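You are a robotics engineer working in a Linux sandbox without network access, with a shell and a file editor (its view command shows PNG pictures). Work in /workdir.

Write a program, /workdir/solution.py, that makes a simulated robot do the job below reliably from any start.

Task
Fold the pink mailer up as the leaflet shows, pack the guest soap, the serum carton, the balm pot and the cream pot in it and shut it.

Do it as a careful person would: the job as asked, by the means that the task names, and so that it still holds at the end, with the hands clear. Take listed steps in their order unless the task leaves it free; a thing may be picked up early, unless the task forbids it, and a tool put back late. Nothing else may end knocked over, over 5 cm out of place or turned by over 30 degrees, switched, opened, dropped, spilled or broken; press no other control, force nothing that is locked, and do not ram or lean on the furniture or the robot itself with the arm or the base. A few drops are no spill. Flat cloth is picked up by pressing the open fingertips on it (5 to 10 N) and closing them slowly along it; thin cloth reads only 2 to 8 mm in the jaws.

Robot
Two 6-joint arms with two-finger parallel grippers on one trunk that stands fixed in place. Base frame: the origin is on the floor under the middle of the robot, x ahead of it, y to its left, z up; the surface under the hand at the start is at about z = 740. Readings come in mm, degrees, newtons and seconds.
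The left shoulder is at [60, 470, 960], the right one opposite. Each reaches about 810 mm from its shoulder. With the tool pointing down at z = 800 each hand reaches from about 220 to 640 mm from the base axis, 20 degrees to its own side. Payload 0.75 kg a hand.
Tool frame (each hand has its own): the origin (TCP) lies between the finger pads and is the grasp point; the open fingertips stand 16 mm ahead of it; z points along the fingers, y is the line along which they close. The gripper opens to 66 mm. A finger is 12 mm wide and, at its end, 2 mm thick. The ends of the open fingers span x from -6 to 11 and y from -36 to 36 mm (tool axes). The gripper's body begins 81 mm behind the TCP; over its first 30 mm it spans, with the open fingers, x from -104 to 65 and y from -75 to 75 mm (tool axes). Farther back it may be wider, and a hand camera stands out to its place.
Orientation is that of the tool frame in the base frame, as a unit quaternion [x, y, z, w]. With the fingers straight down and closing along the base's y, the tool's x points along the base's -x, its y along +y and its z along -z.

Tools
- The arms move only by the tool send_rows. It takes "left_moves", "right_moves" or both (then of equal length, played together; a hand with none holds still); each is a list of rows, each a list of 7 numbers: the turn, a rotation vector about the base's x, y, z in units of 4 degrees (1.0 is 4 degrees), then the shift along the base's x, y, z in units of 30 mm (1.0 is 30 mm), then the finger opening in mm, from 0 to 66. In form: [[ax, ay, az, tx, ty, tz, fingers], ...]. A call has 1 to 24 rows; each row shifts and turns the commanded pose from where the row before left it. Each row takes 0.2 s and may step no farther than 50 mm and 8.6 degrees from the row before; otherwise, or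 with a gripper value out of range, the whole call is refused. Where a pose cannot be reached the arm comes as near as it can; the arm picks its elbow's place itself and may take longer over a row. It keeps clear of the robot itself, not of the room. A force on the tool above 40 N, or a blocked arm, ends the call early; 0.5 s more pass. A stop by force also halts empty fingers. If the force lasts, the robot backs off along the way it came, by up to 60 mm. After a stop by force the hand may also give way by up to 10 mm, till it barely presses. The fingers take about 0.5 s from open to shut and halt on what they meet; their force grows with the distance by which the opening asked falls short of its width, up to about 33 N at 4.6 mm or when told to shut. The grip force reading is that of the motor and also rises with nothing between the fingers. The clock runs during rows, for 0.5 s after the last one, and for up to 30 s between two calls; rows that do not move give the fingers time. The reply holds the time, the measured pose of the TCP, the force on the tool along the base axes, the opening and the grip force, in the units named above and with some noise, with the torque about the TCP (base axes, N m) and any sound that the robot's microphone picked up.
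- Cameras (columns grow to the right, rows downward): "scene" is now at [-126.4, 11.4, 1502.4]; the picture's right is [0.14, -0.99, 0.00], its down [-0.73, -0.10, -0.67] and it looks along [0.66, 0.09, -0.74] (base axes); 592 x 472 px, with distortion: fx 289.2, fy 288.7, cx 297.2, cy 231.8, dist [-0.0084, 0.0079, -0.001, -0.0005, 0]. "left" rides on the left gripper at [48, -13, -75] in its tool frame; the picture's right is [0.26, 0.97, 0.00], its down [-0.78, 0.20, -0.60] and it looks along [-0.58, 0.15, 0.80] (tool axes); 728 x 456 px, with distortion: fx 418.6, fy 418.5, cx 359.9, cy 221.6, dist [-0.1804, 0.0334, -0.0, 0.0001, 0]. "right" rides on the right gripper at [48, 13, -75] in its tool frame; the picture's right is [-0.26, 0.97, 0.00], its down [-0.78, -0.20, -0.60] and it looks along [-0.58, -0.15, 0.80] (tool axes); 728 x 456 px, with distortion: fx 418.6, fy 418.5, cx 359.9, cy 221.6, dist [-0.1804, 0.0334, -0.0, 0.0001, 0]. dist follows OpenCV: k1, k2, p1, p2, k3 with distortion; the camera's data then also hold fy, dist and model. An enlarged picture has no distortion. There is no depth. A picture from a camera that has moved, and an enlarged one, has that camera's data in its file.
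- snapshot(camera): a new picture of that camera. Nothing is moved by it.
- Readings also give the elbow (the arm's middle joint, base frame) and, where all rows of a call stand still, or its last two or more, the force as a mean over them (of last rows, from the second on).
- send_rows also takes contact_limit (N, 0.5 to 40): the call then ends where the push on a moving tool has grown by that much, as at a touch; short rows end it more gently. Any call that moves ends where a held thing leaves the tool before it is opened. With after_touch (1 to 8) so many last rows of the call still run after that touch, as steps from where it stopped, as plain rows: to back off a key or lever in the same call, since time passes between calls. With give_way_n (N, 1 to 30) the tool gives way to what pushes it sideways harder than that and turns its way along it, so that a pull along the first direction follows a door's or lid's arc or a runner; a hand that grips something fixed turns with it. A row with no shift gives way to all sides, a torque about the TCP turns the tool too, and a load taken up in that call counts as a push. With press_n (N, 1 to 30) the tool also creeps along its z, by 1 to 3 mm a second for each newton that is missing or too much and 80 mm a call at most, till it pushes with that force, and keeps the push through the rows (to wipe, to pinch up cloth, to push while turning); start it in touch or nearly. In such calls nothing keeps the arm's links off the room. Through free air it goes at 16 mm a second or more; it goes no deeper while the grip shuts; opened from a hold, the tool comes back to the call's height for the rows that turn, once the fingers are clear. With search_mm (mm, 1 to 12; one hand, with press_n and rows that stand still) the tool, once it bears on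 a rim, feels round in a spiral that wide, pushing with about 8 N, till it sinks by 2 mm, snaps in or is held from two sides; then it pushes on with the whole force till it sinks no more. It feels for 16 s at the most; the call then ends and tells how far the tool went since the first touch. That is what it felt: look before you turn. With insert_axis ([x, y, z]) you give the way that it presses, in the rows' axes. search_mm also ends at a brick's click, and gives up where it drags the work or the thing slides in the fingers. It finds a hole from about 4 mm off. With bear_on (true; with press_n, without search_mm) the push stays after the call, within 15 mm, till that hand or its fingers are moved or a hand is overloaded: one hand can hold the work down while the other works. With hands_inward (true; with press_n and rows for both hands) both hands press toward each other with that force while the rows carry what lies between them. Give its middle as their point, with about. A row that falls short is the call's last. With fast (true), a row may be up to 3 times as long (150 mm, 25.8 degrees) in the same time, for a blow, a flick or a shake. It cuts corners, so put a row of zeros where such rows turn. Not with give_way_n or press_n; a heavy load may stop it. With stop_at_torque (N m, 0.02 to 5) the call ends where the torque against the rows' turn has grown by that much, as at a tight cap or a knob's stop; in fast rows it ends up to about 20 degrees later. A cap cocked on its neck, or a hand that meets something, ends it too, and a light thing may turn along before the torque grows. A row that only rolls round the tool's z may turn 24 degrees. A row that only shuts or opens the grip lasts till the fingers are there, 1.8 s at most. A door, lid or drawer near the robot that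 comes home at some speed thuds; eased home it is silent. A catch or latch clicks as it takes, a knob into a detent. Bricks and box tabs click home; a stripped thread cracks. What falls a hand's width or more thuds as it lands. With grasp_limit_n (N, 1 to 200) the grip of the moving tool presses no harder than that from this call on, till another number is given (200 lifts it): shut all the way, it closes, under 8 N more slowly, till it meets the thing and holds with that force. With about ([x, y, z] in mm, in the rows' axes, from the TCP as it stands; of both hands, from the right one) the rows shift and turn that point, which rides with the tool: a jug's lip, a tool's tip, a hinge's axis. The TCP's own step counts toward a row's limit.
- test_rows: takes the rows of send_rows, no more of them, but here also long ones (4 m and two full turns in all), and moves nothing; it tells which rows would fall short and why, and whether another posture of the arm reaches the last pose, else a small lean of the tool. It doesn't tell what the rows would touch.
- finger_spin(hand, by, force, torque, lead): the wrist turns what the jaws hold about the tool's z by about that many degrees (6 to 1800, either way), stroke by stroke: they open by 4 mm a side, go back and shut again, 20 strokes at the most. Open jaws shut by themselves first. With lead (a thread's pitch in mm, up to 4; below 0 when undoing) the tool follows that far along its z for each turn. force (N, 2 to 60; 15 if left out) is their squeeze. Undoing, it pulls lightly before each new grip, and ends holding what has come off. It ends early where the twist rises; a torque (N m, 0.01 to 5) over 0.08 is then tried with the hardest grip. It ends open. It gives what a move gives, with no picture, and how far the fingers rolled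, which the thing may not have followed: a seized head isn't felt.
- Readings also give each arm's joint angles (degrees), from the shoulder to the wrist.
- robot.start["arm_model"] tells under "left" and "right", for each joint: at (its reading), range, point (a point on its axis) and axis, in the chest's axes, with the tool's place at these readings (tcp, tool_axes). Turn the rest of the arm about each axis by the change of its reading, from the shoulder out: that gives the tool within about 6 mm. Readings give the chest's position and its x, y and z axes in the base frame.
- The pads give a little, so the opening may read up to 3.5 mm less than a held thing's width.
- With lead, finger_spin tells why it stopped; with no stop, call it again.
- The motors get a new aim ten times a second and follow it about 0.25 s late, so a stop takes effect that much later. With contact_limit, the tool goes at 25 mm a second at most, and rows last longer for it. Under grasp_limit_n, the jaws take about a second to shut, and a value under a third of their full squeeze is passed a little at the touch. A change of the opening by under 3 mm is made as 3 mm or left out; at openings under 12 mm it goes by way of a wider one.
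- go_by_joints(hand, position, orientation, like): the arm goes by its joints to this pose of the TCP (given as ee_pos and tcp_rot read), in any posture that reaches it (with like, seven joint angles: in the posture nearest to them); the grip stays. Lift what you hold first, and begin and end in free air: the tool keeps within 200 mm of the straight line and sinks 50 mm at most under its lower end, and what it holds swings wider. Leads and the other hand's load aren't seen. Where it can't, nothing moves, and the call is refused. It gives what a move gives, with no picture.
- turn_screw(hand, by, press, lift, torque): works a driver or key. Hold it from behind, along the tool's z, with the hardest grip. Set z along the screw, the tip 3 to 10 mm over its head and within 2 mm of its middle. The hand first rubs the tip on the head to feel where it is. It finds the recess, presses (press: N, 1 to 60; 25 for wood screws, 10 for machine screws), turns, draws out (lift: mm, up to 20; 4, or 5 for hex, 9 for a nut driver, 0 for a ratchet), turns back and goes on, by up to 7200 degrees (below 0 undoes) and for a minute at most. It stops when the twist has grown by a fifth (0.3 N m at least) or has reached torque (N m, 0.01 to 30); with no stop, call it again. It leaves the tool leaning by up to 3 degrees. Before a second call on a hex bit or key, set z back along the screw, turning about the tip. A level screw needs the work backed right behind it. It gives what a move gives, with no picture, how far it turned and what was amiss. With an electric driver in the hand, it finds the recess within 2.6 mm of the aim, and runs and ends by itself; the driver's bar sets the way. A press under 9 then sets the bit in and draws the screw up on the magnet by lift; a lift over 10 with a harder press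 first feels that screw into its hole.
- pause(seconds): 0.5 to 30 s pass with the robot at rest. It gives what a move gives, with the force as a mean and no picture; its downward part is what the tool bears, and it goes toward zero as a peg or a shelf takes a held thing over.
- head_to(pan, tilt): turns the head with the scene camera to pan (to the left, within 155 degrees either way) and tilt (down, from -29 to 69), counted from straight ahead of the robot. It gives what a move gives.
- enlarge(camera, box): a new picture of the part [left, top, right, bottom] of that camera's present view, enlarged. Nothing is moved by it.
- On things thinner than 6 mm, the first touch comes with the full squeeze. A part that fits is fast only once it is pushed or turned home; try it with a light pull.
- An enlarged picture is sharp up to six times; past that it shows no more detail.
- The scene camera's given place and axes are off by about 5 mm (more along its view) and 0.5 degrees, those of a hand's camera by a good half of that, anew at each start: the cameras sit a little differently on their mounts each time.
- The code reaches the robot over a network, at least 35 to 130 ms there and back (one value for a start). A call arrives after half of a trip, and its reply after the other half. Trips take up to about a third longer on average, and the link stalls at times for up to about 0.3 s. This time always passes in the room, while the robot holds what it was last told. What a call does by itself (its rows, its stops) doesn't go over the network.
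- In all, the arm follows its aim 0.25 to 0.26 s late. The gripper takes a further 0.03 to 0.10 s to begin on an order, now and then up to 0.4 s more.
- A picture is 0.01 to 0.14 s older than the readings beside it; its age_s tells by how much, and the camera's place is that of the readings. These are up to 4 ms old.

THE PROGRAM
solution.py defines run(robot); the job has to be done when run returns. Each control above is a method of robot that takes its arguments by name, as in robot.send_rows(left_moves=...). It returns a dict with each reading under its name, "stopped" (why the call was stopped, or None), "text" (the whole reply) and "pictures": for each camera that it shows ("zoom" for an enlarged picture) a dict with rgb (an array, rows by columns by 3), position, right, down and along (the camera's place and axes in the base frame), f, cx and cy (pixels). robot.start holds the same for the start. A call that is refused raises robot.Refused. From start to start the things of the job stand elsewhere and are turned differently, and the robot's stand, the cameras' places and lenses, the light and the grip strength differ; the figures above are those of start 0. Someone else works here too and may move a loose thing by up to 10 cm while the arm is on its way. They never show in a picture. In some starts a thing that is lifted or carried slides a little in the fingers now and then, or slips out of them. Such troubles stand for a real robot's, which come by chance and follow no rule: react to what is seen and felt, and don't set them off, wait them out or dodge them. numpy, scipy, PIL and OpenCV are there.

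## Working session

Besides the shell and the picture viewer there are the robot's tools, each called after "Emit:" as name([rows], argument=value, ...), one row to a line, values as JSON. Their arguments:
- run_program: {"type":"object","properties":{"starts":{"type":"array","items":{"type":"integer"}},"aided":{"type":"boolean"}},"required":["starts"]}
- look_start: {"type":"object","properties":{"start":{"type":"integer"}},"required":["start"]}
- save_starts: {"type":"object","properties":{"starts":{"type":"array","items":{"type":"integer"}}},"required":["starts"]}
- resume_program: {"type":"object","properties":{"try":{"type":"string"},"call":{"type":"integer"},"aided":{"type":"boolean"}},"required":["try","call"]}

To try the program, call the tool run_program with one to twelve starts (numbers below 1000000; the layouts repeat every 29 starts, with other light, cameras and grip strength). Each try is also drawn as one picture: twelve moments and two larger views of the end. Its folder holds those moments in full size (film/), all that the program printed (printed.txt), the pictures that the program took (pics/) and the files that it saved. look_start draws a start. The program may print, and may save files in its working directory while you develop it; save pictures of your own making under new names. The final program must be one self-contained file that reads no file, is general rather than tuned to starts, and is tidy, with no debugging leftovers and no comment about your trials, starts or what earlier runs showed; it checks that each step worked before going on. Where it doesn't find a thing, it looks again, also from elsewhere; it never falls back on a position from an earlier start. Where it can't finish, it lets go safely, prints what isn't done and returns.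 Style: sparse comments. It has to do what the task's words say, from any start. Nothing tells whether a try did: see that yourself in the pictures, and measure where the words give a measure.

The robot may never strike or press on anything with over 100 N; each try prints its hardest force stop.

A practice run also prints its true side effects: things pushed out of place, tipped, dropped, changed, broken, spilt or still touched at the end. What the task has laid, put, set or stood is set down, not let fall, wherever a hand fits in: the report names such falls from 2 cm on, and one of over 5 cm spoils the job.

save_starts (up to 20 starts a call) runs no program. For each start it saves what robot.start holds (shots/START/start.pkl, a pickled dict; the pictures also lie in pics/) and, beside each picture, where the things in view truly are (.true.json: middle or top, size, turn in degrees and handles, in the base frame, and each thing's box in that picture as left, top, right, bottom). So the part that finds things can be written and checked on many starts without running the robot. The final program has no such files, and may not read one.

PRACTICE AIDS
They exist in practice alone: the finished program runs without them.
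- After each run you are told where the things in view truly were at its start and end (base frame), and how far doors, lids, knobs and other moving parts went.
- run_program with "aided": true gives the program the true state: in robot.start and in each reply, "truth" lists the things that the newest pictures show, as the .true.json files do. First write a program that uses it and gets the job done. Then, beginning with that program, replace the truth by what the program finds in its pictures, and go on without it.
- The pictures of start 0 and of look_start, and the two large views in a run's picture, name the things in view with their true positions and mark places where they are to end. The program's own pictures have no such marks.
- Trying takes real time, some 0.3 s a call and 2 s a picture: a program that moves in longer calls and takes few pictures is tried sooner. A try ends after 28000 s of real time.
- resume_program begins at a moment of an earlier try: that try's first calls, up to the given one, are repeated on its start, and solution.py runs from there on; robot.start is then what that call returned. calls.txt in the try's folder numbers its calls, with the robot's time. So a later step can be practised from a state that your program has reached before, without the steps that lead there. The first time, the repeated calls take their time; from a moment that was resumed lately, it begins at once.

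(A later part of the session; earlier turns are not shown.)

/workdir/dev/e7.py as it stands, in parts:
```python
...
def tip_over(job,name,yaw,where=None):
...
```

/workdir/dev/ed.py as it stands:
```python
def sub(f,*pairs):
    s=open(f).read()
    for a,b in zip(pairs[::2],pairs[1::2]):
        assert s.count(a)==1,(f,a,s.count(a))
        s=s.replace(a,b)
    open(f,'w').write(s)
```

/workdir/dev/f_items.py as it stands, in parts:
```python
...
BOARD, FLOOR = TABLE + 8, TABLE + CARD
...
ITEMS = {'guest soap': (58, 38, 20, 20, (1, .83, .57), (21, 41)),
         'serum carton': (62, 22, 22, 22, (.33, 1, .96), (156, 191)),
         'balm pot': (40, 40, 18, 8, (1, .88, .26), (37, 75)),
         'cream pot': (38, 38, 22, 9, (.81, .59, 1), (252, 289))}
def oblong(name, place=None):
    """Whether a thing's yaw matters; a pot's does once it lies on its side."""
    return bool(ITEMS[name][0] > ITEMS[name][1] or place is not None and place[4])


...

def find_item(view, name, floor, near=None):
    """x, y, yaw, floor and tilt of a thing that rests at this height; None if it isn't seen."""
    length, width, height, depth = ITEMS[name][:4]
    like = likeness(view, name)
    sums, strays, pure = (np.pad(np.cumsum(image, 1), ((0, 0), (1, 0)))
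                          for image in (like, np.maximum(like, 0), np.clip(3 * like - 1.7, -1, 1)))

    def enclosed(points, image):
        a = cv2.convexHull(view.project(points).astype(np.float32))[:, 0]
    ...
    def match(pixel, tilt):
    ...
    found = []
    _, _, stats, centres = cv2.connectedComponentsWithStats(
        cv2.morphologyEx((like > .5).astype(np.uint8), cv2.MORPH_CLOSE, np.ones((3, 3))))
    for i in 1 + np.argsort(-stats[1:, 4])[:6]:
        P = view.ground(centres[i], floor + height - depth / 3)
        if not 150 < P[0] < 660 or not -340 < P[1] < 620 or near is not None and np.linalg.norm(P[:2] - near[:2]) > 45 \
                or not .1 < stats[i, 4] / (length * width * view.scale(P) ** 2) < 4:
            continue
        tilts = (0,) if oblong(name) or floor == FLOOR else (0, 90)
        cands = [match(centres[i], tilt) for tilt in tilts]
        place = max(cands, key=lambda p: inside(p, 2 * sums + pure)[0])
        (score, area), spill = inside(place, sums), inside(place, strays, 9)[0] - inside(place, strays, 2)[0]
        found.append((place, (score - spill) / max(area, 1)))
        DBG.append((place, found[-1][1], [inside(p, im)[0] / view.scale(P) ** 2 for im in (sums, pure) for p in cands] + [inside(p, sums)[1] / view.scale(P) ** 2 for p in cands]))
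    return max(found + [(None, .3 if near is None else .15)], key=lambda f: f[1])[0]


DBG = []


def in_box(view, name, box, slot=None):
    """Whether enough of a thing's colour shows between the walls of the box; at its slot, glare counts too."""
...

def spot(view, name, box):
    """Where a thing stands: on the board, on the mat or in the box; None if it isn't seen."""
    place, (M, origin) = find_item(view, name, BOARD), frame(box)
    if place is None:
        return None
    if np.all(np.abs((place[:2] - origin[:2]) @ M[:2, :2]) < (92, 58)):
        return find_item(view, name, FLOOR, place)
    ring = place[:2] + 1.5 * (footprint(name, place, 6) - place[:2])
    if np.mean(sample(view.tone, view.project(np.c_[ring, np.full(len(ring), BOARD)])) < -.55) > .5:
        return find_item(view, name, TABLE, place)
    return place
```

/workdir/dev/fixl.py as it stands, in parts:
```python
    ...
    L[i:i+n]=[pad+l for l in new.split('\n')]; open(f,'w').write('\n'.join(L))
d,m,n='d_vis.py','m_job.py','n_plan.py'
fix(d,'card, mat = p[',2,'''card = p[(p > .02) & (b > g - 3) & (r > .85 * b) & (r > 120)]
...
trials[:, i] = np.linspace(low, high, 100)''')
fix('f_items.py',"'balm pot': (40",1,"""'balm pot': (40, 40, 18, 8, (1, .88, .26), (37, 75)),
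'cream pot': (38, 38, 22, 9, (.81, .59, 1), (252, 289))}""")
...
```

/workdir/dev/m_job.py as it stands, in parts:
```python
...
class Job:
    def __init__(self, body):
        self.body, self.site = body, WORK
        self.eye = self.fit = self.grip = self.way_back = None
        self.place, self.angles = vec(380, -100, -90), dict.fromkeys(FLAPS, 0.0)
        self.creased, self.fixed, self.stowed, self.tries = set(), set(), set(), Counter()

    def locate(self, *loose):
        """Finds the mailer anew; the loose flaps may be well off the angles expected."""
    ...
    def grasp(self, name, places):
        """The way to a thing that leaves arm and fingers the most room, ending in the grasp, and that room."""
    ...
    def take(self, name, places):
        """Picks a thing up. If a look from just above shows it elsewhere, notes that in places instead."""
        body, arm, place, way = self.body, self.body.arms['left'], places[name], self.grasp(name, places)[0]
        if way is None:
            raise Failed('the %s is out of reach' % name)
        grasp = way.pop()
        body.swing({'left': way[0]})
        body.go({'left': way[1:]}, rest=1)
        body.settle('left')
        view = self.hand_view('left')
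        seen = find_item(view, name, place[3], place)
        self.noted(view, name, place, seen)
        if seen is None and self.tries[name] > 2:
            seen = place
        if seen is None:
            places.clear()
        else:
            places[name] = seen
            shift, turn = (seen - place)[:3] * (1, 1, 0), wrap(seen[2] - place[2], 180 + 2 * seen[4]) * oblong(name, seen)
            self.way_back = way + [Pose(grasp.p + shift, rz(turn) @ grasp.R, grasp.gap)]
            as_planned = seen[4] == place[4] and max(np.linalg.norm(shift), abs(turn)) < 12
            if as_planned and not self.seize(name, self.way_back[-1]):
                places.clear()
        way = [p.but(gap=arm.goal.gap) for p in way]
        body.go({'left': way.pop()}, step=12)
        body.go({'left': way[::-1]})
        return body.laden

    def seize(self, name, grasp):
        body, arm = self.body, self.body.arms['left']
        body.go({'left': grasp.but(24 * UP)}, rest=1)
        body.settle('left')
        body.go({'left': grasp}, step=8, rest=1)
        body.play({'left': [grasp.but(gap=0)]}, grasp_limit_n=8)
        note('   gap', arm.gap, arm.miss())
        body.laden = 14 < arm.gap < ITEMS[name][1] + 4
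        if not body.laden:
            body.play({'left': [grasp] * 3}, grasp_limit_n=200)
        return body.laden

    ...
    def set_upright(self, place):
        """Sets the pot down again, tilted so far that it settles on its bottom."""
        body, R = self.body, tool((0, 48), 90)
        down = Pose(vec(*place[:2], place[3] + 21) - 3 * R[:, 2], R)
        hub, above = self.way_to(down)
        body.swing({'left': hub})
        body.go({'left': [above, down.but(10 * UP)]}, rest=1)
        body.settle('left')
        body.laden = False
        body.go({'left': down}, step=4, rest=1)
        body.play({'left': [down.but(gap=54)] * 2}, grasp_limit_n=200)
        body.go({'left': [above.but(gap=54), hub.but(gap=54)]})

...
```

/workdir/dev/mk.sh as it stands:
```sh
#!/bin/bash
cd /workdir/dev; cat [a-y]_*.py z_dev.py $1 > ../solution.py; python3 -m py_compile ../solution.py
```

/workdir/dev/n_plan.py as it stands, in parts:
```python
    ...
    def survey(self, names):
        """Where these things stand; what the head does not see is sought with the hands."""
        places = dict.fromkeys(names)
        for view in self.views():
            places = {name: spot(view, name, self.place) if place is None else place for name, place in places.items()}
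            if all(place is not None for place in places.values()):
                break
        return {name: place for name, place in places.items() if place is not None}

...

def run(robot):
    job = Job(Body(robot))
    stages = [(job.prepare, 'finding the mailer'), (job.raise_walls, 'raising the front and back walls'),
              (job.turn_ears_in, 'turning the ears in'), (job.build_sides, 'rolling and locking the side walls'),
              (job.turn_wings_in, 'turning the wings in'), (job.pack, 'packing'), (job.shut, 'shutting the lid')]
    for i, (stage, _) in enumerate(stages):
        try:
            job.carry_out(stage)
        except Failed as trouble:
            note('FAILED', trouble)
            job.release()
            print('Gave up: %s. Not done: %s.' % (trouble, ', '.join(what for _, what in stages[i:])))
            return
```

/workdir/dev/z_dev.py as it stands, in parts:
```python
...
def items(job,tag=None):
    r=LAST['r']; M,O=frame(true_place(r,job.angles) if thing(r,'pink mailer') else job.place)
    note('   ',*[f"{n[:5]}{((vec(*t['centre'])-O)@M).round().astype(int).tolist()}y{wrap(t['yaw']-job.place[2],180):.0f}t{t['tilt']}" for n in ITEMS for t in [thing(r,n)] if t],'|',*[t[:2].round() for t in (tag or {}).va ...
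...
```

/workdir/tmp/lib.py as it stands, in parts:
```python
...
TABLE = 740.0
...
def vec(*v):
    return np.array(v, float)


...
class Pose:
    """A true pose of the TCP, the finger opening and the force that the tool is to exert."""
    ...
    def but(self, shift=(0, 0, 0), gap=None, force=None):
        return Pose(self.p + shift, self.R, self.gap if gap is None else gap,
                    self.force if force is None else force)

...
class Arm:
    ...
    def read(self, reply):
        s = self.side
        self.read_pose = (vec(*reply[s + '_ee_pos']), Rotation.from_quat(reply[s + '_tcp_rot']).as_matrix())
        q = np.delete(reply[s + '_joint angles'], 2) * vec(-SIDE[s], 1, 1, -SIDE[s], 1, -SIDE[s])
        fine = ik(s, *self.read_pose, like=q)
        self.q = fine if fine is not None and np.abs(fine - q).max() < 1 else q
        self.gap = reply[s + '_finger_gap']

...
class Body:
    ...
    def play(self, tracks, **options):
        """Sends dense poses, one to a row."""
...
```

Emit:
run_program(starts=[2037,2044,2027], aided=true)

```text
start 2037: the program ran to its end; ended at 349 s after 199 calls; force stops 0; side effects: none; picture: runs/111_start2037/film.png
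truly, at the start (base frame, mm): pink mailer middle [313.0, -15.0, 741.0], turned -106.0 degrees; guest soap middle [340.0, 302.0, 758.0], turned 77.0 degrees; pink mailer inside top [317.0, -16.0, 743.0], turned -106.0 degrees; serum carton middle [271.0, 413.0, 759.0], turned 68.0 degrees; balm pot middle [365.0, 391.0, 757.0], turned 83.0 degrees; cream pot middle [247.0, 326.0, 759.0], turned 61.0 degrees; pink mailer left front ear middle [264.0, 119.0, 741.0], turned to -0.0 degrees (shut 90.0, open 0.0); pink mailer front wall middle [231.0, 9.0, 741.0], turned to 0.0 degrees (shut 90.0, open 0.0); pink mailer left outer wall middle [347.0, 103.0, 741.0], turned to -0.0 degrees (shut 90.0, open 0.0); pink mailer left wall top middle [356.0, 134.0, 741.0], turned to 0.0 degrees (shut 90.0, open 0.0); pink mailer left inner wall middle [365.0, 165.0, 741.0], turned to 0.0 degrees (shut 90.0, open 0.0); pink mailer left back ear middle [426.0, 72.0, 741.0], turned to 0.0 degrees (shut 90.0, open 0.0); pink mailer back wall middle [395.0, -39.0, 741.0], turned to -0.0 degrees (shut 90.0, open 0.0); sample board middle [307.0, 358.0, 744.0], turned 73.0 degrees; pink mailer right front ear middle [200.0, -102.0, 741.0], turned to -0.0 degrees (shut 90.0, open 0.0); mailer leaflet middle [591.0, 363.0, 873.0], turned -91.0 degrees
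truly, at the end (base frame, mm): pink mailer middle [379.0, -106.0, 742.0], turned -118.0 degrees; guest soap middle [338.0, 301.0, 758.0], turned 77.0 degrees; pink mailer inside top [383.0, -108.0, 743.0], turned -118.0 degrees; serum carton middle [258.0, 415.0, 759.0], turned 66.0 degrees; balm pot middle [314.0, 408.0, 757.0], turned 34.0 degrees; cream pot middle [252.0, 322.0, 767.0], turned -33.0 degrees; orange cloth middle [294.0, -473.0, 765.0], its own corners [[380.0, -448.0, 745.0], [362.0, -518.0, 745.0], [328.0, -515.0, 750.0], [233.0, -390.0, 745.0]], 26% lying open; cloth tray middle [310.0, -475.0, 752.0], turned -90.0 degrees; sample board middle [305.0, 358.0, 744.0], turned 73.0 degrees; mailer leaflet middle [591.0, 363.0, 873.0], turned -91.0 degrees; pink mailer right inner wall middle [290.0, -270.0, 742.0], turned to -0.0 degrees (shut 90.0, open 0.0); pink mailer right wall top middle [306.0, -243.0, 742.0], turned to 0.4 degrees (shut 90.0, open 0.0); pink mailer right back ear middle [399.0, -247.0, 742.0], turned to 0.0 degrees (shut 90.0, open 0.0); pink mailer right lid wing middle [480.0, -278.0, 742.0], turned to 0.0 degrees (shut 90.0, open 0.0); pink mailer right outer wall middle [321.0, -214.0, 741.0], turned to -0.0 degrees (shut 90.0, open 0.0); pink mailer right front ear middle [251.0, -167.0, 742.0], turned to 0.0 degrees (shut 90.0, open 0.0)
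truly, parts that move: pink mailer left front ear turns from 90 (shut) to 0 (open) degrees: -0 at the start, -0 to -0 on the way, 0 at the end; pink mailer front wall turns from 90 (shut) to 0 (open) degrees: 0 at the start, 0 to 0 on the way, 0 at the end; pink mailer left outer wall turns from 90 (shut) to 0 (open) degrees: -0 at the start, -0 to -0 on the way, 0 at the end; pink mailer left wall top turns from 90 (shut) to 0 (open) degrees: 0 at the start, 0 to 0.3 on the way, 0.3 at the end; pink mailer left inner wall turns from 90 (shut) to 0 (open) degrees: 0 at the start, 0 to 0 on the way, 0 at the end; pink mailer left back ear turns from 90 (shut) to 0 (open) degrees: 0 at the start, 0 to 0 on the way, 0 at the end; pink mailer back wall turns from 90 (shut) to 0 (open) degrees: -0 at the start, -0 to -0 on the way, 0 at the end; pink mailer right front ear turns from 90 (shut) to 0 (open) degrees: -0 at the start, -0 to -0 on the way, 0 at the end

start 2044: the program ran to its end; ended at 511 s after 292 calls; force stops 0; side effects: none; picture: runs/111_start2044/film.png
truly, at the start (base frame, mm): pink mailer middle [331.0, -92.0, 741.0], turned -65.0 degrees; guest soap middle [404.0, 449.0, 758.0], turned -139.0 degrees; pink mailer inside top [335.0, -90.0, 743.0], turned -65.0 degrees; serum carton middle [393.0, 319.0, 759.0], turned -148.0 degrees; balm pot middle [331.0, 392.0, 757.0], turned -133.0 degrees; cream pot middle [464.0, 374.0, 759.0], turned -155.0 degrees; pink mailer left outer wall middle [279.0, 19.0, 741.0], turned to -0.0 degrees (shut 90.0, open 0.0); pink mailer left wall top middle [266.0, 48.0, 741.0], turned to 0.0 degrees (shut 90.0, open 0.0); pink mailer left inner wall middle [252.0, 77.0, 741.0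], turned to 0.0 degrees (shut 90.0, open 0.0); pink mailer left back ear middle [359.0, 47.0, 741.0], turned to 0.0 degrees (shut 90.0, open 0.0); pink mailer left front ear middle [206.0, -23.0, 741.0], turned to -0.0 degrees (shut 90.0, open 0.0); pink mailer back wall middle [409.0, -56.0, 741.0], turned to -0.0 degrees (shut 90.0, open 0.0); pink mailer front wall middle [254.0, -128.0, 741.0], turned to 0.0 degrees (shut 90.0, open 0.0); pink mailer left lid wing middle [442.0, 73.0, 741.0], turned to 0.0 degrees (shut 90.0, open 0.0); sample board middle [397.0, 384.0, 744.0], turned -143.0 degrees; pink mailer lid middle [485.0, -21.0, 741.0], turned to -0.0 degrees (shut 90.0, open 0.0)
truly, at the end (base frame, mm): pink mailer middle [371.0, -102.0, 742.0], turned -114.0 degrees; guest soap middle [404.0, 449.0, 758.0], turned -139.0 degrees; pink mailer inside top [375.0, -104.0, 743.0], turned -114.0 degrees; serum carton middle [393.0, 319.0, 759.0], turned -148.0 degrees; balm pot middle [298.0, 446.0, 755.0], turned 149.0 degrees; cream pot middle [459.0, 404.0, 759.0], turned -68.0 degrees; orange cloth middle [394.0, -523.0, 765.0], its own corners [[480.0, -498.0, 745.0], [462.0, -568.0, 745.0], [428.0, -565.0, 750.0], [333.0, -440.0, 745.0]], 26% lying open; sample board middle [397.0, 384.0, 744.0], turned -143.0 degrees; cloth tray middle [410.0, -525.0, 752.0], turned -90.0 degrees; pink mailer right inner wall middle [296.0, -273.0, 742.0], turned to -0.0 degrees (shut 90.0, open 0.0); pink mailer right wall top middle [309.0, -244.0, 742.0], turned to 0.3 degrees (shut 90.0, open 0.0); pink mailer right back ear middle [402.0, -241.0, 742.0], turned to 0.0 degrees (shut 90.0, open 0.0); pink mailer right outer wall middle [322.0, -214.0, 742.0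], turned to -0.0 degrees (shut 90.0, open 0.0); pink mailer right lid wing middle [485.0, -266.0, 742.0], turned to 0.0 degrees (shut 90.0, open 0.0); pink mailer right front ear middle [248.0, -173.0, 742.0], turned to 0.0 degrees (shut 90.0, open 0.0)
truly, parts that move: pink mailer left outer wall turns from 90 (shut) to 0 (open) degrees: -0 at the start, -0 to -0 on the way, -0 at the end; pink mailer left wall top turns from 90 (shut) to 0 (open) degrees: 0 at the start, 0 to 0.3 on the way, 0.3 at the end; pink mailer left inner wall turns from 90 (shut) to 0 (open) degrees: 0 at the start, 0 to 0 on the way, -0 at the end; pink mailer left back ear turns from 90 (shut) to 0 (open) degrees: 0 at the start, 0 to 0 on the way, 0 at the end; pink mailer left front ear turns from 90 (shut) to 0 (open) degrees: -0 at the start, -0 to -0 on the way, 0 at the end; pink mailer back wall turns from 90 (shut) to 0 (open) degrees: -0 at the start, -0 to -0 on the way, -0 at the end; pink mailer front wall turns from 90 (shut) to 0 (open) degrees: 0 at the start, 0 to 0.1 on the way, 0.1 at the end; pink mailer left lid wing turns from 90 (shut) to 0 (open) degrees: 0 at the start, 0 to 0 on the way, 0 at the end

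start 2027: the program ran to its end; ended at 466 s after 244 calls; force stops 0; side effects: none; picture: runs/111_start2027/film.png
truly, at the start (base frame, mm): pink mailer middle [401.0, -234.0, 741.0], turned -93.0 degrees; guest soap middle [536.0, 275.0, 758.0], turned 180.0 degrees; pink mailer inside top [405.0, -234.0, 743.0], turned -93.0 degrees; serum carton middle [442.0, 183.0, 759.0], turned 171.0 degrees; balm pot middle [443.0, 280.0, 757.0], turned -174.0 degrees; cream pot middle [532.0, 179.0, 759.0], turned 164.0 degrees; sample board middle [487.0, 230.0, 744.0], turned 176.0 degrees; pink mailer left front ear middle [324.0, -114.0, 741.0], turned to -0.0 degrees (shut 90.0, open 0.0); pink mailer front wall middle [316.0, -229.0, 741.0], turned to 0.0 degrees (shut 90.0, open 0.0); pink mailer left outer wall middle [409.0, -111.0, 741.0], turned to -0.0 degrees (shut 90.0, open 0.0); pink mailer left wall top middle [411.0, -79.0, 741.0], turned to 0.0 degrees (shut 90.0, open 0.0); pink mailer left inner wall middle [412.0, -47.0, 741.0], turned to 0.0 degrees (shut 90.0, open 0.0); pink mailer right front ear middle [311.0, -343.0, 741.0], turned to -0.0 degrees (shut 90.0, open 0.0); pink mailer left back ear middle [492.0, -124.0, 741.0], turned to 0.0 degrees (shut 90.0, open 0.0); pink mailer back wall middle [487.0, -239.0, 741.0], turned to -0.0 degrees (shut 90.0, open 0.0); pink mailer right outer wall middle [394.0, -356.0, 741.0], turned to -0.0 degrees (shut 90.0, open 0.0)
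truly, at the end (base frame, mm): pink mailer middle [387.0, -124.0, 742.0], turned -119.0 degrees; guest soap middle [536.0, 275.0, 758.0], turned 180.0 degrees; pink mailer inside top [391.0, -126.0, 743.0], turned -119.0 degrees; serum carton middle [437.0, 187.0, 759.0], turned 173.0 degrees; balm pot middle [450.0, 303.0, 757.0], turned -57.0 degrees; cream pot middle [484.0, 241.0, 759.0], turned -8.0 degrees; pink mailer right inner wall middle [298.0, -288.0, 742.0], turned to 0.0 degrees (shut 90.0, open 0.0); pink mailer right wall top middle [313.0, -260.0, 742.0], turned to 0.3 degrees (shut 90.0, open 0.0); pink mailer right back ear middle [406.0, -265.0, 742.0], turned to 0.1 degrees (shut 90.0, open 0.0); orange cloth middle [444.0, -673.0, 765.0], its own corners [[530.0, -648.0, 745.0], [512.0, -718.0, 745.0], [478.0, -715.0, 750.0], [383.0, -590.0, 745.0]], 26% lying open; pink mailer right outer wall middle [328.0, -232.0, 741.0], turned to -0.0 degrees (shut 90.0, open 0.0); pink mailer right lid wing middle [487.0, -296.0, 742.0], turned to 0.0 degrees (shut 90.0, open 0.0); cloth tray middle [460.0, -675.0, 752.0], turned -90.0 degrees; sample board middle [487.0, 230.0, 744.0], turned 176.0 degrees; pink mailer right front ear middle [258.0, -184.0, 742.0], turned to 0.0 degrees (shut 90.0, open 0.0); pink mailer back wall middle [462.0, -165.0, 741.0], turned to -0.0 degrees (shut 90.0, open 0.0)
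truly, parts that move: pink mailer left front ear turns from 90 (shut) to 0 (open) degrees: -0 at the start, -0 to -0 on the way, 0 at the end; pink mailer front wall turns from 90 (shut) to 0 (open) degrees: 0 at the start, 0 to 0 on the way, 0 at the end; pink mailer left outer wall turns from 90 (shut) to 0 (open) degrees: -0 at the start, -0 to -0 on the way, 0 at the end; pink mailer left wall top turns from 90 (shut) to 0 (open) degrees: 0 at the start, 0 to 0.1 on the way, 0.1 at the end; pink mailer left inner wall turns from 90 (shut) to 0 (open) degrees: 0 at the start, 0 to 0 on the way, 0 at the end; pink mailer right front ear turns from 90 (shut) to 0 (open) degrees: -0 at the start, -0 to -0 on the way, 0 at the end; pink mailer left back ear turns from 90 (shut) to 0 (open) degrees: 0 at the start, 0 to 0 on the way, 0 at the end; pink mailer back wall turns from 90 (shut) to 0 (open) degrees: -0 at the start, -0 to -0 on the way, -0 at the end
```

```bash
cd /workdir; for d in runs/111_start*; do echo $d; cat $d/printed.txt | tail -5; sed '1,/== cal/d' $d/out.txt | tr -s ' ' | sed 's/\. / /g; s/\.\]/]/g; s/, / /g; s/^ gap \([0-9.]*\).*/g\1/' | cut -c1-130 | tr '\n' ';' | sed 's/;tipped/\n/g'; echo; done
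```

```text
runs/111_start2027
tipped balm pot yaw 110;70 survey [449 272 105 748 90] [449 271 768]y-70t90;73 hover [450 272 111 748 90] [449 271 768]y-70t90;g38.9;85 survey [449 282 24 748 0] [449 281 757]y123t0
 cream pot yaw 170;102 survey [486 218 0 748 0] [486 217 759]y161t0
 balm pot yaw -140;118 survey [447 284 217 748 90] [447 283 768]y-141t90;121 hover [448 284 220 748 90] [447 283 768]y-141t90;g37.1;136 survey [450 297 0 748 0] [450 296 757]y33t0
 cream pot yaw -70;155 survey [483 220 290 748 90] [483 219 767]y-70t90;158 hover [483 220 291 748 90] [483 219 767]y-70t90;g35.6;173 survey [484 231 48 748 0] [484 230 759]y80t0
 balm pot yaw -10;189 survey [449 293 -9 748 90] [449 291 768]y-10t90;195 hover [449 293 350 748 90] [449 291 768]y-10t90;g37.1;207 survey [450 304 0 748 0] [450 303 757]y-57t0
 cream pot yaw -20;225 survey [482 228 341 748 90] [483 227 767]y-20t90;229 hover [483 229 340 748 90] [483 227 767]y-20t90;g34.9;244 survey [483 242 36 748 0] [484 241 759]y-8t0;
runs/111_start2037
tipped balm pot yaw 110;72 survey [305 390 48 748 0] [306 389 757]y94t0
 cream pot yaw 150;88 survey [249 328 149 748 90] [250 328 767]y-31t90;92 hover [246 329 149 748 90] [250 328 767]y-31t90;g35.0;ERR left hand out of reach approached as far as the arm can: row 5 (row 5: the arm would meet the robot's body; short by 6.0 mm an
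 balm pot yaw -180;128 survey [311 393 178 748 90] [312 391 768]y-1t90;131 hover [307 393 179 748 90] [312 391 768]y-1t90;g36.7;153 survey [307 405 36 748 0] [312 404 757]y-124t0;not upright [251 322 767]y-33t90
 balm pot yaw -30;173 survey [315 401 332 748 90] [316 399 768]y-30t90;177 hover [312 401 330 748 90] [316 399 768]y-30t90;g38.8;197 survey [310 410 24 748 0] [314 408 757]y34t0;not upright [252 322 767]y-33t90;
runs/111_start2044
tipped balm pot yaw 10;70 survey [326 390 14 748 90] [323 390 768]y12t90;73 hover [324 391 373 748 90] [323 390 768]y12t90;g37.7;86 survey [327 401 0 748 0] [324 402 757]y44t0
 cream pot yaw 40;104 survey [465 365 36 748 90] [467 368 767]y-141t90;108 hover [465 370 35 748 90] [467 368 767]y-141t90;g36.0;122 survey [469 379 304 748 90] [464 377 759]y103t0
 balm pot yaw 130;141 survey [318 413 128 748 90] [315 414 768]y129t90;147 hover [315 414 128 748 90] [315 414 768]y129t90;g38.1;163 survey [316 427 48 748 0] [313 428 757]y29t0
 cream pot yaw -170;180 survey [466 378 192 748 90] [463 379 767]y-170t90;186 hover [464 379 191 748 90] [463 379 767]y-170t90;g36.0;201 survey [466 387 48 748 0] [464 387 759]y11t0
 balm pot yaw -170;218 survey [309 427 188 748 90] [304 428 768]y11t90;221 hover [305 427 190 748 90] [304 428 768]y11t90;g38.8;234 survey [296 444 329 748 90] [296 445 755]y146t17;237 hover [296 447 12 748 0] [296 445 755]y146t17;243 hover [296 445 0 748 0] [296 445 755]y146t17;g41.1; SEIZED
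 cream pot yaw -50;275 survey [460 389 309 748 90] [457 389 767]y-51t90;279 hover [459 392 309 748 90] [457 389 767]y-51t90;g35.7;292 survey [461 403 36 748 0] [459 404 759]y-68t0;
```

```bash
cd /workdir/dev; python3 - <<'E'
from ed import sub
import re
s=open('f_items.py').read()
s=re.sub(r"        DBG\.append.*\n","",s).replace("DBG = []\n\n\n","")
open('f_items.py','w').write(s)
sub('f_items.py','def find_item(view, name, floor, near=None):','def find_item(view, name, floor, near=None, tilts=(0,)):',
'''        tilts = (0,) if oblong(name) or floor == FLOOR else (0, 90)
        cands = [match(centres[i], tilt) for tilt in tilts]
        place = max(cands, key=''','''        place = max((match(centres[i], tilt) for tilt in tilts), key=''',
'def spot(view, name, box):','def spot(view, name, box, tilts):',
'find_item(view, name, BOARD), frame','find_item(view, name, BOARD, None, tilts), frame',
'find_item(view, name, TABLE, place)','find_item(view, name, TABLE, place, tilts)')
sub('m_job.py','seen = find_item(view, name, place[3], place)','seen = find_item(view, name, place[3], place, (0,) if place[3] == FLOOR else self.tilts[name])',
'''set(), set(), set(), Counter()
''','''set(), set(), set(), Counter()
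        self.tilts = dict.fromkeys(ITEMS, (0,))
''','''        body.play({'left': [grasp.but(gap=0)]}, grasp_limit_n=8)
''','''        if not oblong(name):
            self.tilts[name] = 0, 90  # a pot that slips may land on its side
        body.play({'left': [grasp.but(gap=0)]}, grasp_limit_n=8)
''','down = Pose(vec(*place[:2], place[3] + 21) - 3 * R[:, 2], R)','down = Pose(vec(max(place[0], 275), place[1], place[3] + 21) - 3 * R[:, 2], R)')
sub('n_plan.py','''            places = {name: spot(view, name, self.place) if place is None else place for name, place in places.items()}
''','''            places = {name: spot(view, name, self.place, self.tilts[name]) if place is None else place
                      for name, place in places.items()}
''')
s=open('e7.py').read()
s=s[:s.index('def run(')]+'''_pack=Job.pack; DONE=[]
def pack(job):
    rng=np.random.default_rng(int(job.body.robot.start['left_ee_pos'][0]*10))
    for name in ('balm pot','cream pot'):
        if name not in DONE:
            DONE.append(name); job.tilts[name]=0,90; job.tries[name]=1
            tip_over(job,name,rng.uniform(0,360))
    _pack(job)
Job.pack=pack
'''
open('e8.py','w').write(s)
E
python3 fin.py; ./mk.sh e8.py
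```

```text
undefined set()
unused {'run', '_', '__init__'}
self undefined set()
1945 lines; long: [(1549, 122)]
```

Emit:
run_program(starts=[2037,2030,2026], aided=true)

```text
start 2037: the program ran to its end; ended at 1127 s after 630 calls; force stops 0; side effects: none; picture: runs/112_start2037/film.png
truly, at the start (base frame, mm): pink mailer middle [313.0, -15.0, 741.0], turned -106.0 degrees; guest soap middle [340.0, 302.0, 758.0], turned 77.0 degrees; pink mailer inside top [317.0, -16.0, 743.0], turned -106.0 degrees; serum carton middle [271.0, 413.0, 759.0], turned 68.0 degrees; balm pot middle [365.0, 391.0, 757.0], turned 83.0 degrees; cream pot middle [247.0, 326.0, 759.0], turned 61.0 degrees; pink mailer left front ear middle [264.0, 119.0, 741.0], turned to -0.0 degrees (shut 90.0, open 0.0); pink mailer front wall middle [231.0, 9.0, 741.0], turned to 0.0 degrees (shut 90.0, open 0.0); pink mailer left outer wall middle [347.0, 103.0, 741.0], turned to -0.0 degrees (shut 90.0, open 0.0); pink mailer left wall top middle [356.0, 134.0, 741.0], turned to 0.0 degrees (shut 90.0, open 0.0); pink mailer left inner wall middle [365.0, 165.0, 741.0], turned to 0.0 degrees (shut 90.0, open 0.0); pink mailer left back ear middle [426.0, 72.0, 741.0], turned to 0.0 degrees (shut 90.0, open 0.0); pink mailer back wall middle [395.0, -39.0, 741.0], turned to -0.0 degrees (shut 90.0, open 0.0); sample board middle [307.0, 358.0, 744.0], turned 73.0 degrees; pink mailer right front ear middle [200.0, -102.0, 741.0], turned to -0.0 degrees (shut 90.0, open 0.0); mailer leaflet middle [591.0, 363.0, 873.0], turned -91.0 degrees
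truly, at the end (base frame, mm): pink mailer middle [349.0, -17.0, 741.0], turned -99.0 degrees; cream pot middle [325.0, -6.0, 754.0], turned -97.0 degrees; orange cloth middle [289.0, -479.0, 765.0], its own corners [[375.0, -456.0, 745.0], [357.0, -525.0, 745.0], [323.0, -522.0, 750.0], [230.0, -395.0, 745.0]], 27% lying open; cloth tray middle [305.0, -482.0, 752.0], turned -91.0 degrees; sample board middle [307.0, 359.0, 744.0], turned 73.0 degrees; mailer leaflet middle [591.0, 363.0, 873.0], turned -91.0 degrees; pink mailer right wall top middle [334.0, -106.0, 799.0], turned to 94.4 degrees (shut 90.0, open 0.0); pink mailer right outer wall middle [333.0, -109.0, 771.0], turned to 89.5 degrees (shut 90.0, open 0.0)
truly, parts that move: pink mailer left front ear turns from 90 (shut) to 0 (open) degrees: -0 at the start, -70.5 to 172 on the way, 89.5 at the end; pink mailer front wall turns from 90 (shut) to 0 (open) degrees: 0 at the start, 0 to 158.9 on the way, 89.3 at the end; pink mailer left outer wall turns from 90 (shut) to 0 (open) degrees: -0 at the start, -0 to 90.5 on the way, 89.5 at the end; pink mailer left wall top turns from 90 (shut) to 0 (open) degrees: 0 at the start, 0 to 97.7 on the way, 92.6 at the end; pink mailer left inner wall turns from 90 (shut) to 0 (open) degrees: 0 at the start, 0 to 110.3 on the way, 86.7 at the end; pink mailer left back ear turns from 90 (shut) to 0 (open) degrees: 0 at the start, -49.1 to 172 on the way, 89.5 at the end; pink mailer back wall turns from 90 (shut) to 0 (open) degrees: -0 at the start, -0 to 155.3 on the way, 90.9 at the end; pink mailer right front ear turns from 90 (shut) to 0 (open) degrees: -0 at the start, -70.5 to 157 on the way, 89.5 at the end

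start 2030: the program ran to its end; ended at 1125 s after 619 calls; force stops 0; side effects: none; picture: runs/112_start2030/film.png
truly, at the start (base frame, mm): pink mailer middle [331.0, -65.0, 741.0], turned -112.0 degrees; guest soap middle [237.0, 336.0, 758.0], turned -89.0 degrees; pink mailer inside top [334.0, -66.0, 743.0], turned -112.0 degrees; serum carton middle [330.0, 244.0, 759.0], turned -98.0 degrees; balm pot middle [234.0, 243.0, 757.0], turned -83.0 degrees; cream pot middle [333.0, 334.0, 759.0], turned -105.0 degrees; pink mailer front wall middle [251.0, -33.0, 741.0], turned to 0.0 degrees (shut 90.0, open 0.0); pink mailer left front ear middle [295.0, 73.0, 741.0], turned to -0.0 degrees (shut 90.0, open 0.0); pink mailer left outer wall middle [376.0, 49.0, 741.0], turned to -0.0 degrees (shut 90.0, open 0.0); pink mailer left wall top middle [388.0, 79.0, 741.0], turned to 0.0 degrees (shut 90.0, open 0.0); pink mailer left inner wall middle [400.0, 109.0, 741.0], turned to 0.0 degrees (shut 90.0, open 0.0); pink mailer right front ear middle [210.0, -140.0, 741.0], turned to -0.0 degrees (shut 90.0, open 0.0); pink mailer back wall middle [410.0, -97.0, 741.0], turned to -0.0 degrees (shut 90.0, open 0.0); pink mailer left back ear middle [451.0, 11.0, 741.0], turned to 0.0 degrees (shut 90.0, open 0.0); pink mailer right outer wall middle [285.0, -179.0, 741.0], turned to -0.0 degrees (shut 90.0, open 0.0); pink mailer right wall top middle [273.0, -209.0, 741.0], turned to 0.0 degrees (shut 90.0, open 0.0)
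truly, at the end (base frame, mm): pink mailer middle [350.0, -12.0, 741.0], turned -100.0 degrees; guest soap middle [335.0, -58.0, 753.0], turned 168.0 degrees; cream pot middle [332.0, -4.0, 754.0], turned 38.0 degrees; orange cloth middle [294.0, -523.0, 765.0], its own corners [[380.0, -498.0, 745.0], [362.0, -568.0, 745.0], [328.0, -565.0, 750.0], [233.0, -440.0, 745.0]], 26% lying open; cloth tray middle [310.0, -525.0, 752.0], turned -90.0 degrees; sample board middle [282.0, 289.0, 744.0], turned -93.0 degrees; mailer leaflet middle [586.0, 305.0, 873.0], turned -83.0 degrees; pink mailer right wall top middle [334.0, -101.0, 799.0], turned to 93.2 degrees (shut 90.0, open 0.0)
truly, parts that move: pink mailer front wall turns from 90 (shut) to 0 (open) degrees: 0 at the start, 0 to 159.2 on the way, 89.3 at the end; pink mailer left front ear turns from 90 (shut) to 0 (open) degrees: -0 at the start, -71.7 to 172 on the way, 89.5 at the end; pink mailer left outer wall turns from 90 (shut) to 0 (open) degrees: -0 at the start, -0.1 to 90.5 on the way, 89.5 at the end; pink mailer left wall top turns from 90 (shut) to 0 (open) degrees: 0 at the start, 0 to 99.4 on the way, 93.4 at the end; pink mailer left inner wall turns from 90 (shut) to 0 (open) degrees: 0 at the start, 0 to 111 on the way, 85.9 at the end; pink mailer right front ear turns from 90 (shut) to 0 (open) degrees: -0 at the start, -71.7 to 157.1 on the way, 89.5 at the end; pink mailer back wall turns from 90 (shut) to 0 (open) degrees: -0 at the start, -0 to 158.3 on the way, 91 at the end; pink mailer left back ear turns from 90 (shut) to 0 (open) degrees: 0 at the start, -59.9 to 172 on the way, 89.5 at the end

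start 2026: the program ran to its end; ended at 1057 s after 570 calls; force stops 0; side effects: none; picture: runs/112_start2026/film.png
truly, at the start (base frame, mm): pink mailer middle [368.0, -130.0, 741.0], turned -115.0 degrees; guest soap middle [389.0, 197.0, 758.0], turned 20.0 degrees; pink mailer inside top [371.0, -132.0, 743.0], turned -115.0 degrees; serum carton middle [445.0, 316.0, 759.0], turned 11.0 degrees; balm pot middle [478.0, 225.0, 757.0], turned 26.0 degrees; cream pot middle [360.0, 289.0, 759.0], turned 4.0 degrees; pink mailer front wall middle [291.0, -94.0, 741.0], turned to 0.0 degrees (shut 90.0, open 0.0); pink mailer left front ear middle [340.0, 10.0, 741.0], turned to -0.0 degrees (shut 90.0, open 0.0); pink mailer left outer wall middle [420.0, -19.0, 741.0], turned to -0.0 degrees (shut 90.0, open 0.0); pink mailer left wall top middle [434.0, 10.0, 741.0], turned to 0.0 degrees (shut 90.0, open 0.0); sample board middle [419.0, 256.0, 744.0], turned 16.0 degrees; pink mailer left inner wall middle [447.0, 39.0, 741.0], turned to 0.0 degrees (shut 90.0, open 0.0); pink mailer back wall middle [445.0, -167.0, 741.0], turned to -0.0 degrees (shut 90.0, open 0.0); pink mailer left back ear middle [493.0, -62.0, 741.0], turned to 0.0 degrees (shut 90.0, open 0.0); pink mailer right front ear middle [243.0, -198.0, 741.0], turned to -0.0 degrees (shut 90.0, open 0.0); pink mailer right outer wall middle [316.0, -241.0, 741.0], turned to -0.0 degrees (shut 90.0, open 0.0)
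truly, at the end (base frame, mm): pink mailer middle [343.0, -23.0, 741.0], turned -101.0 degrees; guest soap middle [327.0, -69.0, 753.0], turned -14.0 degrees; cream pot middle [324.0, -13.0, 754.0], turned 135.0 degrees; orange cloth middle [394.0, -573.0, 765.0], its own corners [[480.0, -548.0, 745.0], [462.0, -618.0, 745.0], [428.0, -615.0, 750.0], [333.0, -490.0, 745.0]], 26% lying open; cloth tray middle [410.0, -575.0, 752.0], turned -90.0 degrees; sample board middle [419.0, 256.0, 744.0], turned 16.0 degrees; pink mailer right wall top middle [325.0, -112.0, 799.0], turned to 94.4 degrees (shut 90.0, open 0.0); pink mailer right outer wall middle [325.0, -115.0, 771.0], turned to 89.5 degrees (shut 90.0, open 0.0); pink mailer right back ear middle [356.0, -118.0, 769.0], turned to 89.5 degrees (shut 90.0, open 0.0)
truly, parts that move: pink mailer front wall turns from 90 (shut) to 0 (open) degrees: 0 at the start, 0 to 158.7 on the way, 89.3 at the end; pink mailer left front ear turns from 90 (shut) to 0 (open) degrees: -0 at the start, -70.1 to 172 on the way, 89.5 at the end; pink mailer left outer wall turns from 90 (shut) to 0 (open) degrees: -0 at the start, -0.1 to 90.5 on the way, 89.5 at the end; pink mailer left wall top turns from 90 (shut) to 0 (open) degrees: 0 at the start, 0 to 99.2 on the way, 93.4 at the end; pink mailer left inner wall turns from 90 (shut) to 0 (open) degrees: 0 at the start, 0 to 110.9 on the way, 85.9 at the end; pink mailer back wall turns from 90 (shut) to 0 (open) degrees: -0 at the start, -0 to 156.9 on the way, 90.9 at the end; pink mailer left back ear turns from 90 (shut) to 0 (open) degrees: 0 at the start, -54.7 to 172 on the way, 89.5 at the end; pink mailer right front ear turns from 90 (shut) to 0 (open)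 degrees: -0 at the start, -70.1 to 159.1 on the way, 89.5 at the end
```

```bash
cd /workdir; for d in runs/112_start*; do echo $d; cat $d/printed.txt | tail -5; sed '1,/== wings/d; /== packed/,$d' $d/out.txt | grep -v " put \| unpacked " | tr -s ' ' | sed 's/\. / /g; s/\.\]/]/g; s/, / /g; s/^ gap \([0-9.]*\).*/g\1/; s/e\[[^]]*\]//g; s/hover \(.....\)[^[]*/h \1/' | cut -c1-150 | tr '\n' ';' ; tail -1 $d/out.txt; done
```

```text
runs/112_start2026
tipped balm pot yaw -20;tipped cream pot yaw 30; guest[-230 -7 18]y-59t0 serum[-358 25 19]y-68t0 balm [-267 65 28]y81t90 cream[-308 -50 27]y-50t90 |;394 survey guest[394 203 20 748 0]r25 serum[449 322 13 748 0]r26 balm [470 225 343 748 90]r22 cream[362 284 29 748 90]r22;399 h guest[-1.7 1.1 0 ] ;g37.7;417 h serum[-2.3 1.2 -2 ] ;g21.3;437 h balm [-1 2.1 -2 ] ;g36.9; guest[47 -6 13]y87t0 serum[-56 -4 14]y-86t0 balm [-288 61 17]y-71t0 cream[-308 -50 27]y-50t90 |;453 survey balm [470 246 12 748 0]r27 cream[362 283 29 748 90]r22;458 h balm [-1.6 1.4 24 ] ;g38.7;477 h cream[0.3 3.9 0.6] ;g36.1; guest[47 -7 13]y87t0 serum[-56 -4 14]y-86t0 balm [-9 24 12]y-62t0 cream[-327 -54 19]y-77t0 |;492 survey cream[366 306 36 748 0]r24;496 h cream[-1.7 1.3 12 ] ;g36.1; guest[47 -7 13]y87t0 serum[-56 -4 14]y-86t0 balm [-9 24 12]y-62t0 cream[-7 -22 14]y56t0 |;== shut call 570 t 1056.6
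runs/112_start2030
tipped balm pot yaw 80;tipped cream pot yaw 170; guest[-338 -166 18]y9t0 serum[-260 -61 19]y0t0 balm [-237 -159 28]y-2t90 cream[-351 -68 27]y87t90 |;431 survey guest[241 338 91 748 0]r8 serum[334 245 80 748 0]r23 balm [234 236 81 748 90]r5 cream[340 337 179 748 90]r22;434 h guest[-2.1 -0.4 -0.2] ;g39.9;454 h serum[-2.4 -0.2 1.2] ;g21.4;475 h balm [-2.8 -1.2 -1.4] ;g38.0; guest[47 -8 13]y87t0 serum[-53 -4 14]y-87t0 balm [-258 -113 17]y63t0 cream[-351 -68 27]y87t90 |;493 survey balm [283 250 24 748 0]r30 cream[339 337 179 748 90]r22;499 h balm [ -2.5 -0.3 -24 ] ;g38.6;524 h cream[ -1.5 -2 -10.2] ;g35.6; guest[47 -7 13]y87t0 serum[-53 -4 14]y-87t0 balm [-10 21 12]y48t0 cream[-366 -70 19]y-1t0 |;540 survey cream[340 350 48 748 0]r24;544 h cream[ -2.3 0.9 -48 ] ;g36.6; guest[47 -7 13]y87t0 serum[-53 -4 14]y-87t0 balm [-10 21 12]y48t0 cream[-5 -20 14]y-44t0 |;== shut call 619 t 1124.5
runs/112_start2037
tipped balm pot yaw 110;tipped cream pot yaw 110; guest[-317 -64 18]y-5t0 serum[-416 -150 19]y-14t0 balm [-401 -40 28]y28t90 cream[-328 -153 27]y27t90 |;443 survey guest[340 303 77 748 0]r23 serum[270 414 67 748 0]r30 balm [376 382 109 748 90]r19 cream[253 327 109 748 90]r18;449 h guest[-3.3 0.3 0 ] ;g37.5;469 h serum[-3.6 0.4 1 ] ;g21.3;492 h balm [-4.9 3.5 9.8] ;g37.4;499 >> stopped in row 12 (left hand): the held thing left the tool; the commanded pose is now the measured one;STOPPED stopped in row 12 (left hand): the held thing left the tool; the commanded pose is now the measured one;509 find_again [356 -20 -98]  209-1 fr=90 bk=89 lid=-1 tuck=4/1~3 LfrE=90 LbkE=90 Louter=90 Ltop=90 Linner=90 Lwing=95 RfrE=90 RbkE=90/90 Router=90/90; guest[45 -8 13]y87t0 serum[-52 -4 14]y-87t0 balm [-413 -67 17]y14t0 cream[-331 -149 27]y27t90 |;512 survey balm [346 398 0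 748 0]r27 cream[254 328 110 748 90]r18;518 h balm [-3.8 0.4 12 ] ;g39.3;540 h cream[-3.4 0.2 -1.2] ;g36.1; guest[45 -8 13]y87t0 serum[-53 -5 14]y-87t0 balm [-9 24 12]y-6t0 cream[-350 -128 19]y34t0 |;555 survey cream[278 343 24 748 0]r30;559 h cream[ -3.5 0.6 -24 ] ;g36.4; guest[45 -8 13]y87t0 serum[-53 -5 14]y-87t0 balm [-9 24 12]y-6t0 cream[-6 -24 14]y1t0 |;== shut call 630 t 1127.4
```

```bash
cd /workdir/dev; python3 fin.py; awk 'length > 120 {print FILENAME": "FNR": "$0}' [a-y]_*.py; cat fin.py; wc -l ../solution.py
```

```text
undefined set()
unused {'_', '__init__', 'run'}
self undefined set()
1945 lines; long: [(1549, 122)]
m_job.py: 665:             shift, turn = (seen - place)[:3] * (1, 1, 0), wrap(seen[2] - place[2], 180 + 2 * seen[4]) * oblong(name, seen)
import glob,re,ast,builtins
s=''.join(open(f).read() for f in sorted(glob.glob('/workdir/dev/[a-y]_*.py')))
s=re.sub(r"return ck\(self, '\w+'\)","return",s)
s=s.replace("except Stopped as e:","except Stopped:")
s='\n'.join(l for l in s.split('\n') if not re.match(r"\s*(note\(|ck\(|self\.watch\(|self\.noted\(|self\.surveyed\(|items\(self\)|slip\(self)",l))
doc='''"""Folds the mailer, packs the four samples in it and shuts it.

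A model of the blank is matched to the pictures after each step. One hand holds the mailer while the other folds;
each crease is taken well past its angle, since the card springs back.
"""
'''
s=doc+re.sub(r'\n{4,}','\n\n\n',s).strip('\n')+'\n'
open('/workdir/solution.py','w').write(s)
t=ast.parse(s)
defs={n.name for n in ast.walk(t) if isinstance(n,(ast.FunctionDef,ast.ClassDef))}
stores={n.id for n in ast.walk(t) if isinstance(n,ast.Name) and not isinstance(n.ctx,ast.Load)}|{n.arg for n in ast.walk(t) if isinstance(n,ast.arg)}|{(a.asname or a.name) for n in ast.walk(t) if isinstance(n,(ast.Import,ast.ImportFrom)) for a in n.names}|{n.name for n in ast.walk(t) if isinstance(n,ast.ExceptHandler) and n.name}
loads={n.id for n in ast.walk(t) if isinstance(n,ast.Name) and isinstance(n.ctx,ast.Load)}
al={n.attr for n in ast.walk(t) if isinstance(n,ast.Attribute) and isinstance(n.ctx,ast.Load)}
ast_={n.attr for n in ast.walk(t) if isinstance(n,ast.Attribute) and not isinstance(n.ctx,ast.Load)}
print('undefined',loads-defs-stores-set(dir(builtins)))
print('unused',(defs|stores|ast_)-loads-al)
print('self undefined',{n.attr for n in ast.walk(t) if isinstance(n,ast.Attribute) and isinstance(n.value,ast.Name) and n.value.id in('self','job','body','arm','fit','view')}-defs-ast_)
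for f in ast.walk(t):
    if isinstance(f,ast.FunctionDef):
        st={n.id for n in ast.walk(f) if isinstance(n,ast.Name) and isinstance(n.ctx,ast.Store)}|{a.arg for a in ast.walk(f.args) if isinstance(a,ast.arg)}
        u=st-{n.id for n in ast.walk(f) if isinstance(n,ast.Name) and isinstance(n.ctx,ast.Load)}-{'_','self'}
        if u: print(f.name,u)
print(len(s.split('\n')),'lines; long:',[(i+1,len(l)) for i,l in enumerate(s.split('\n')) if len(l)>120])
1944 ../solution.py
```

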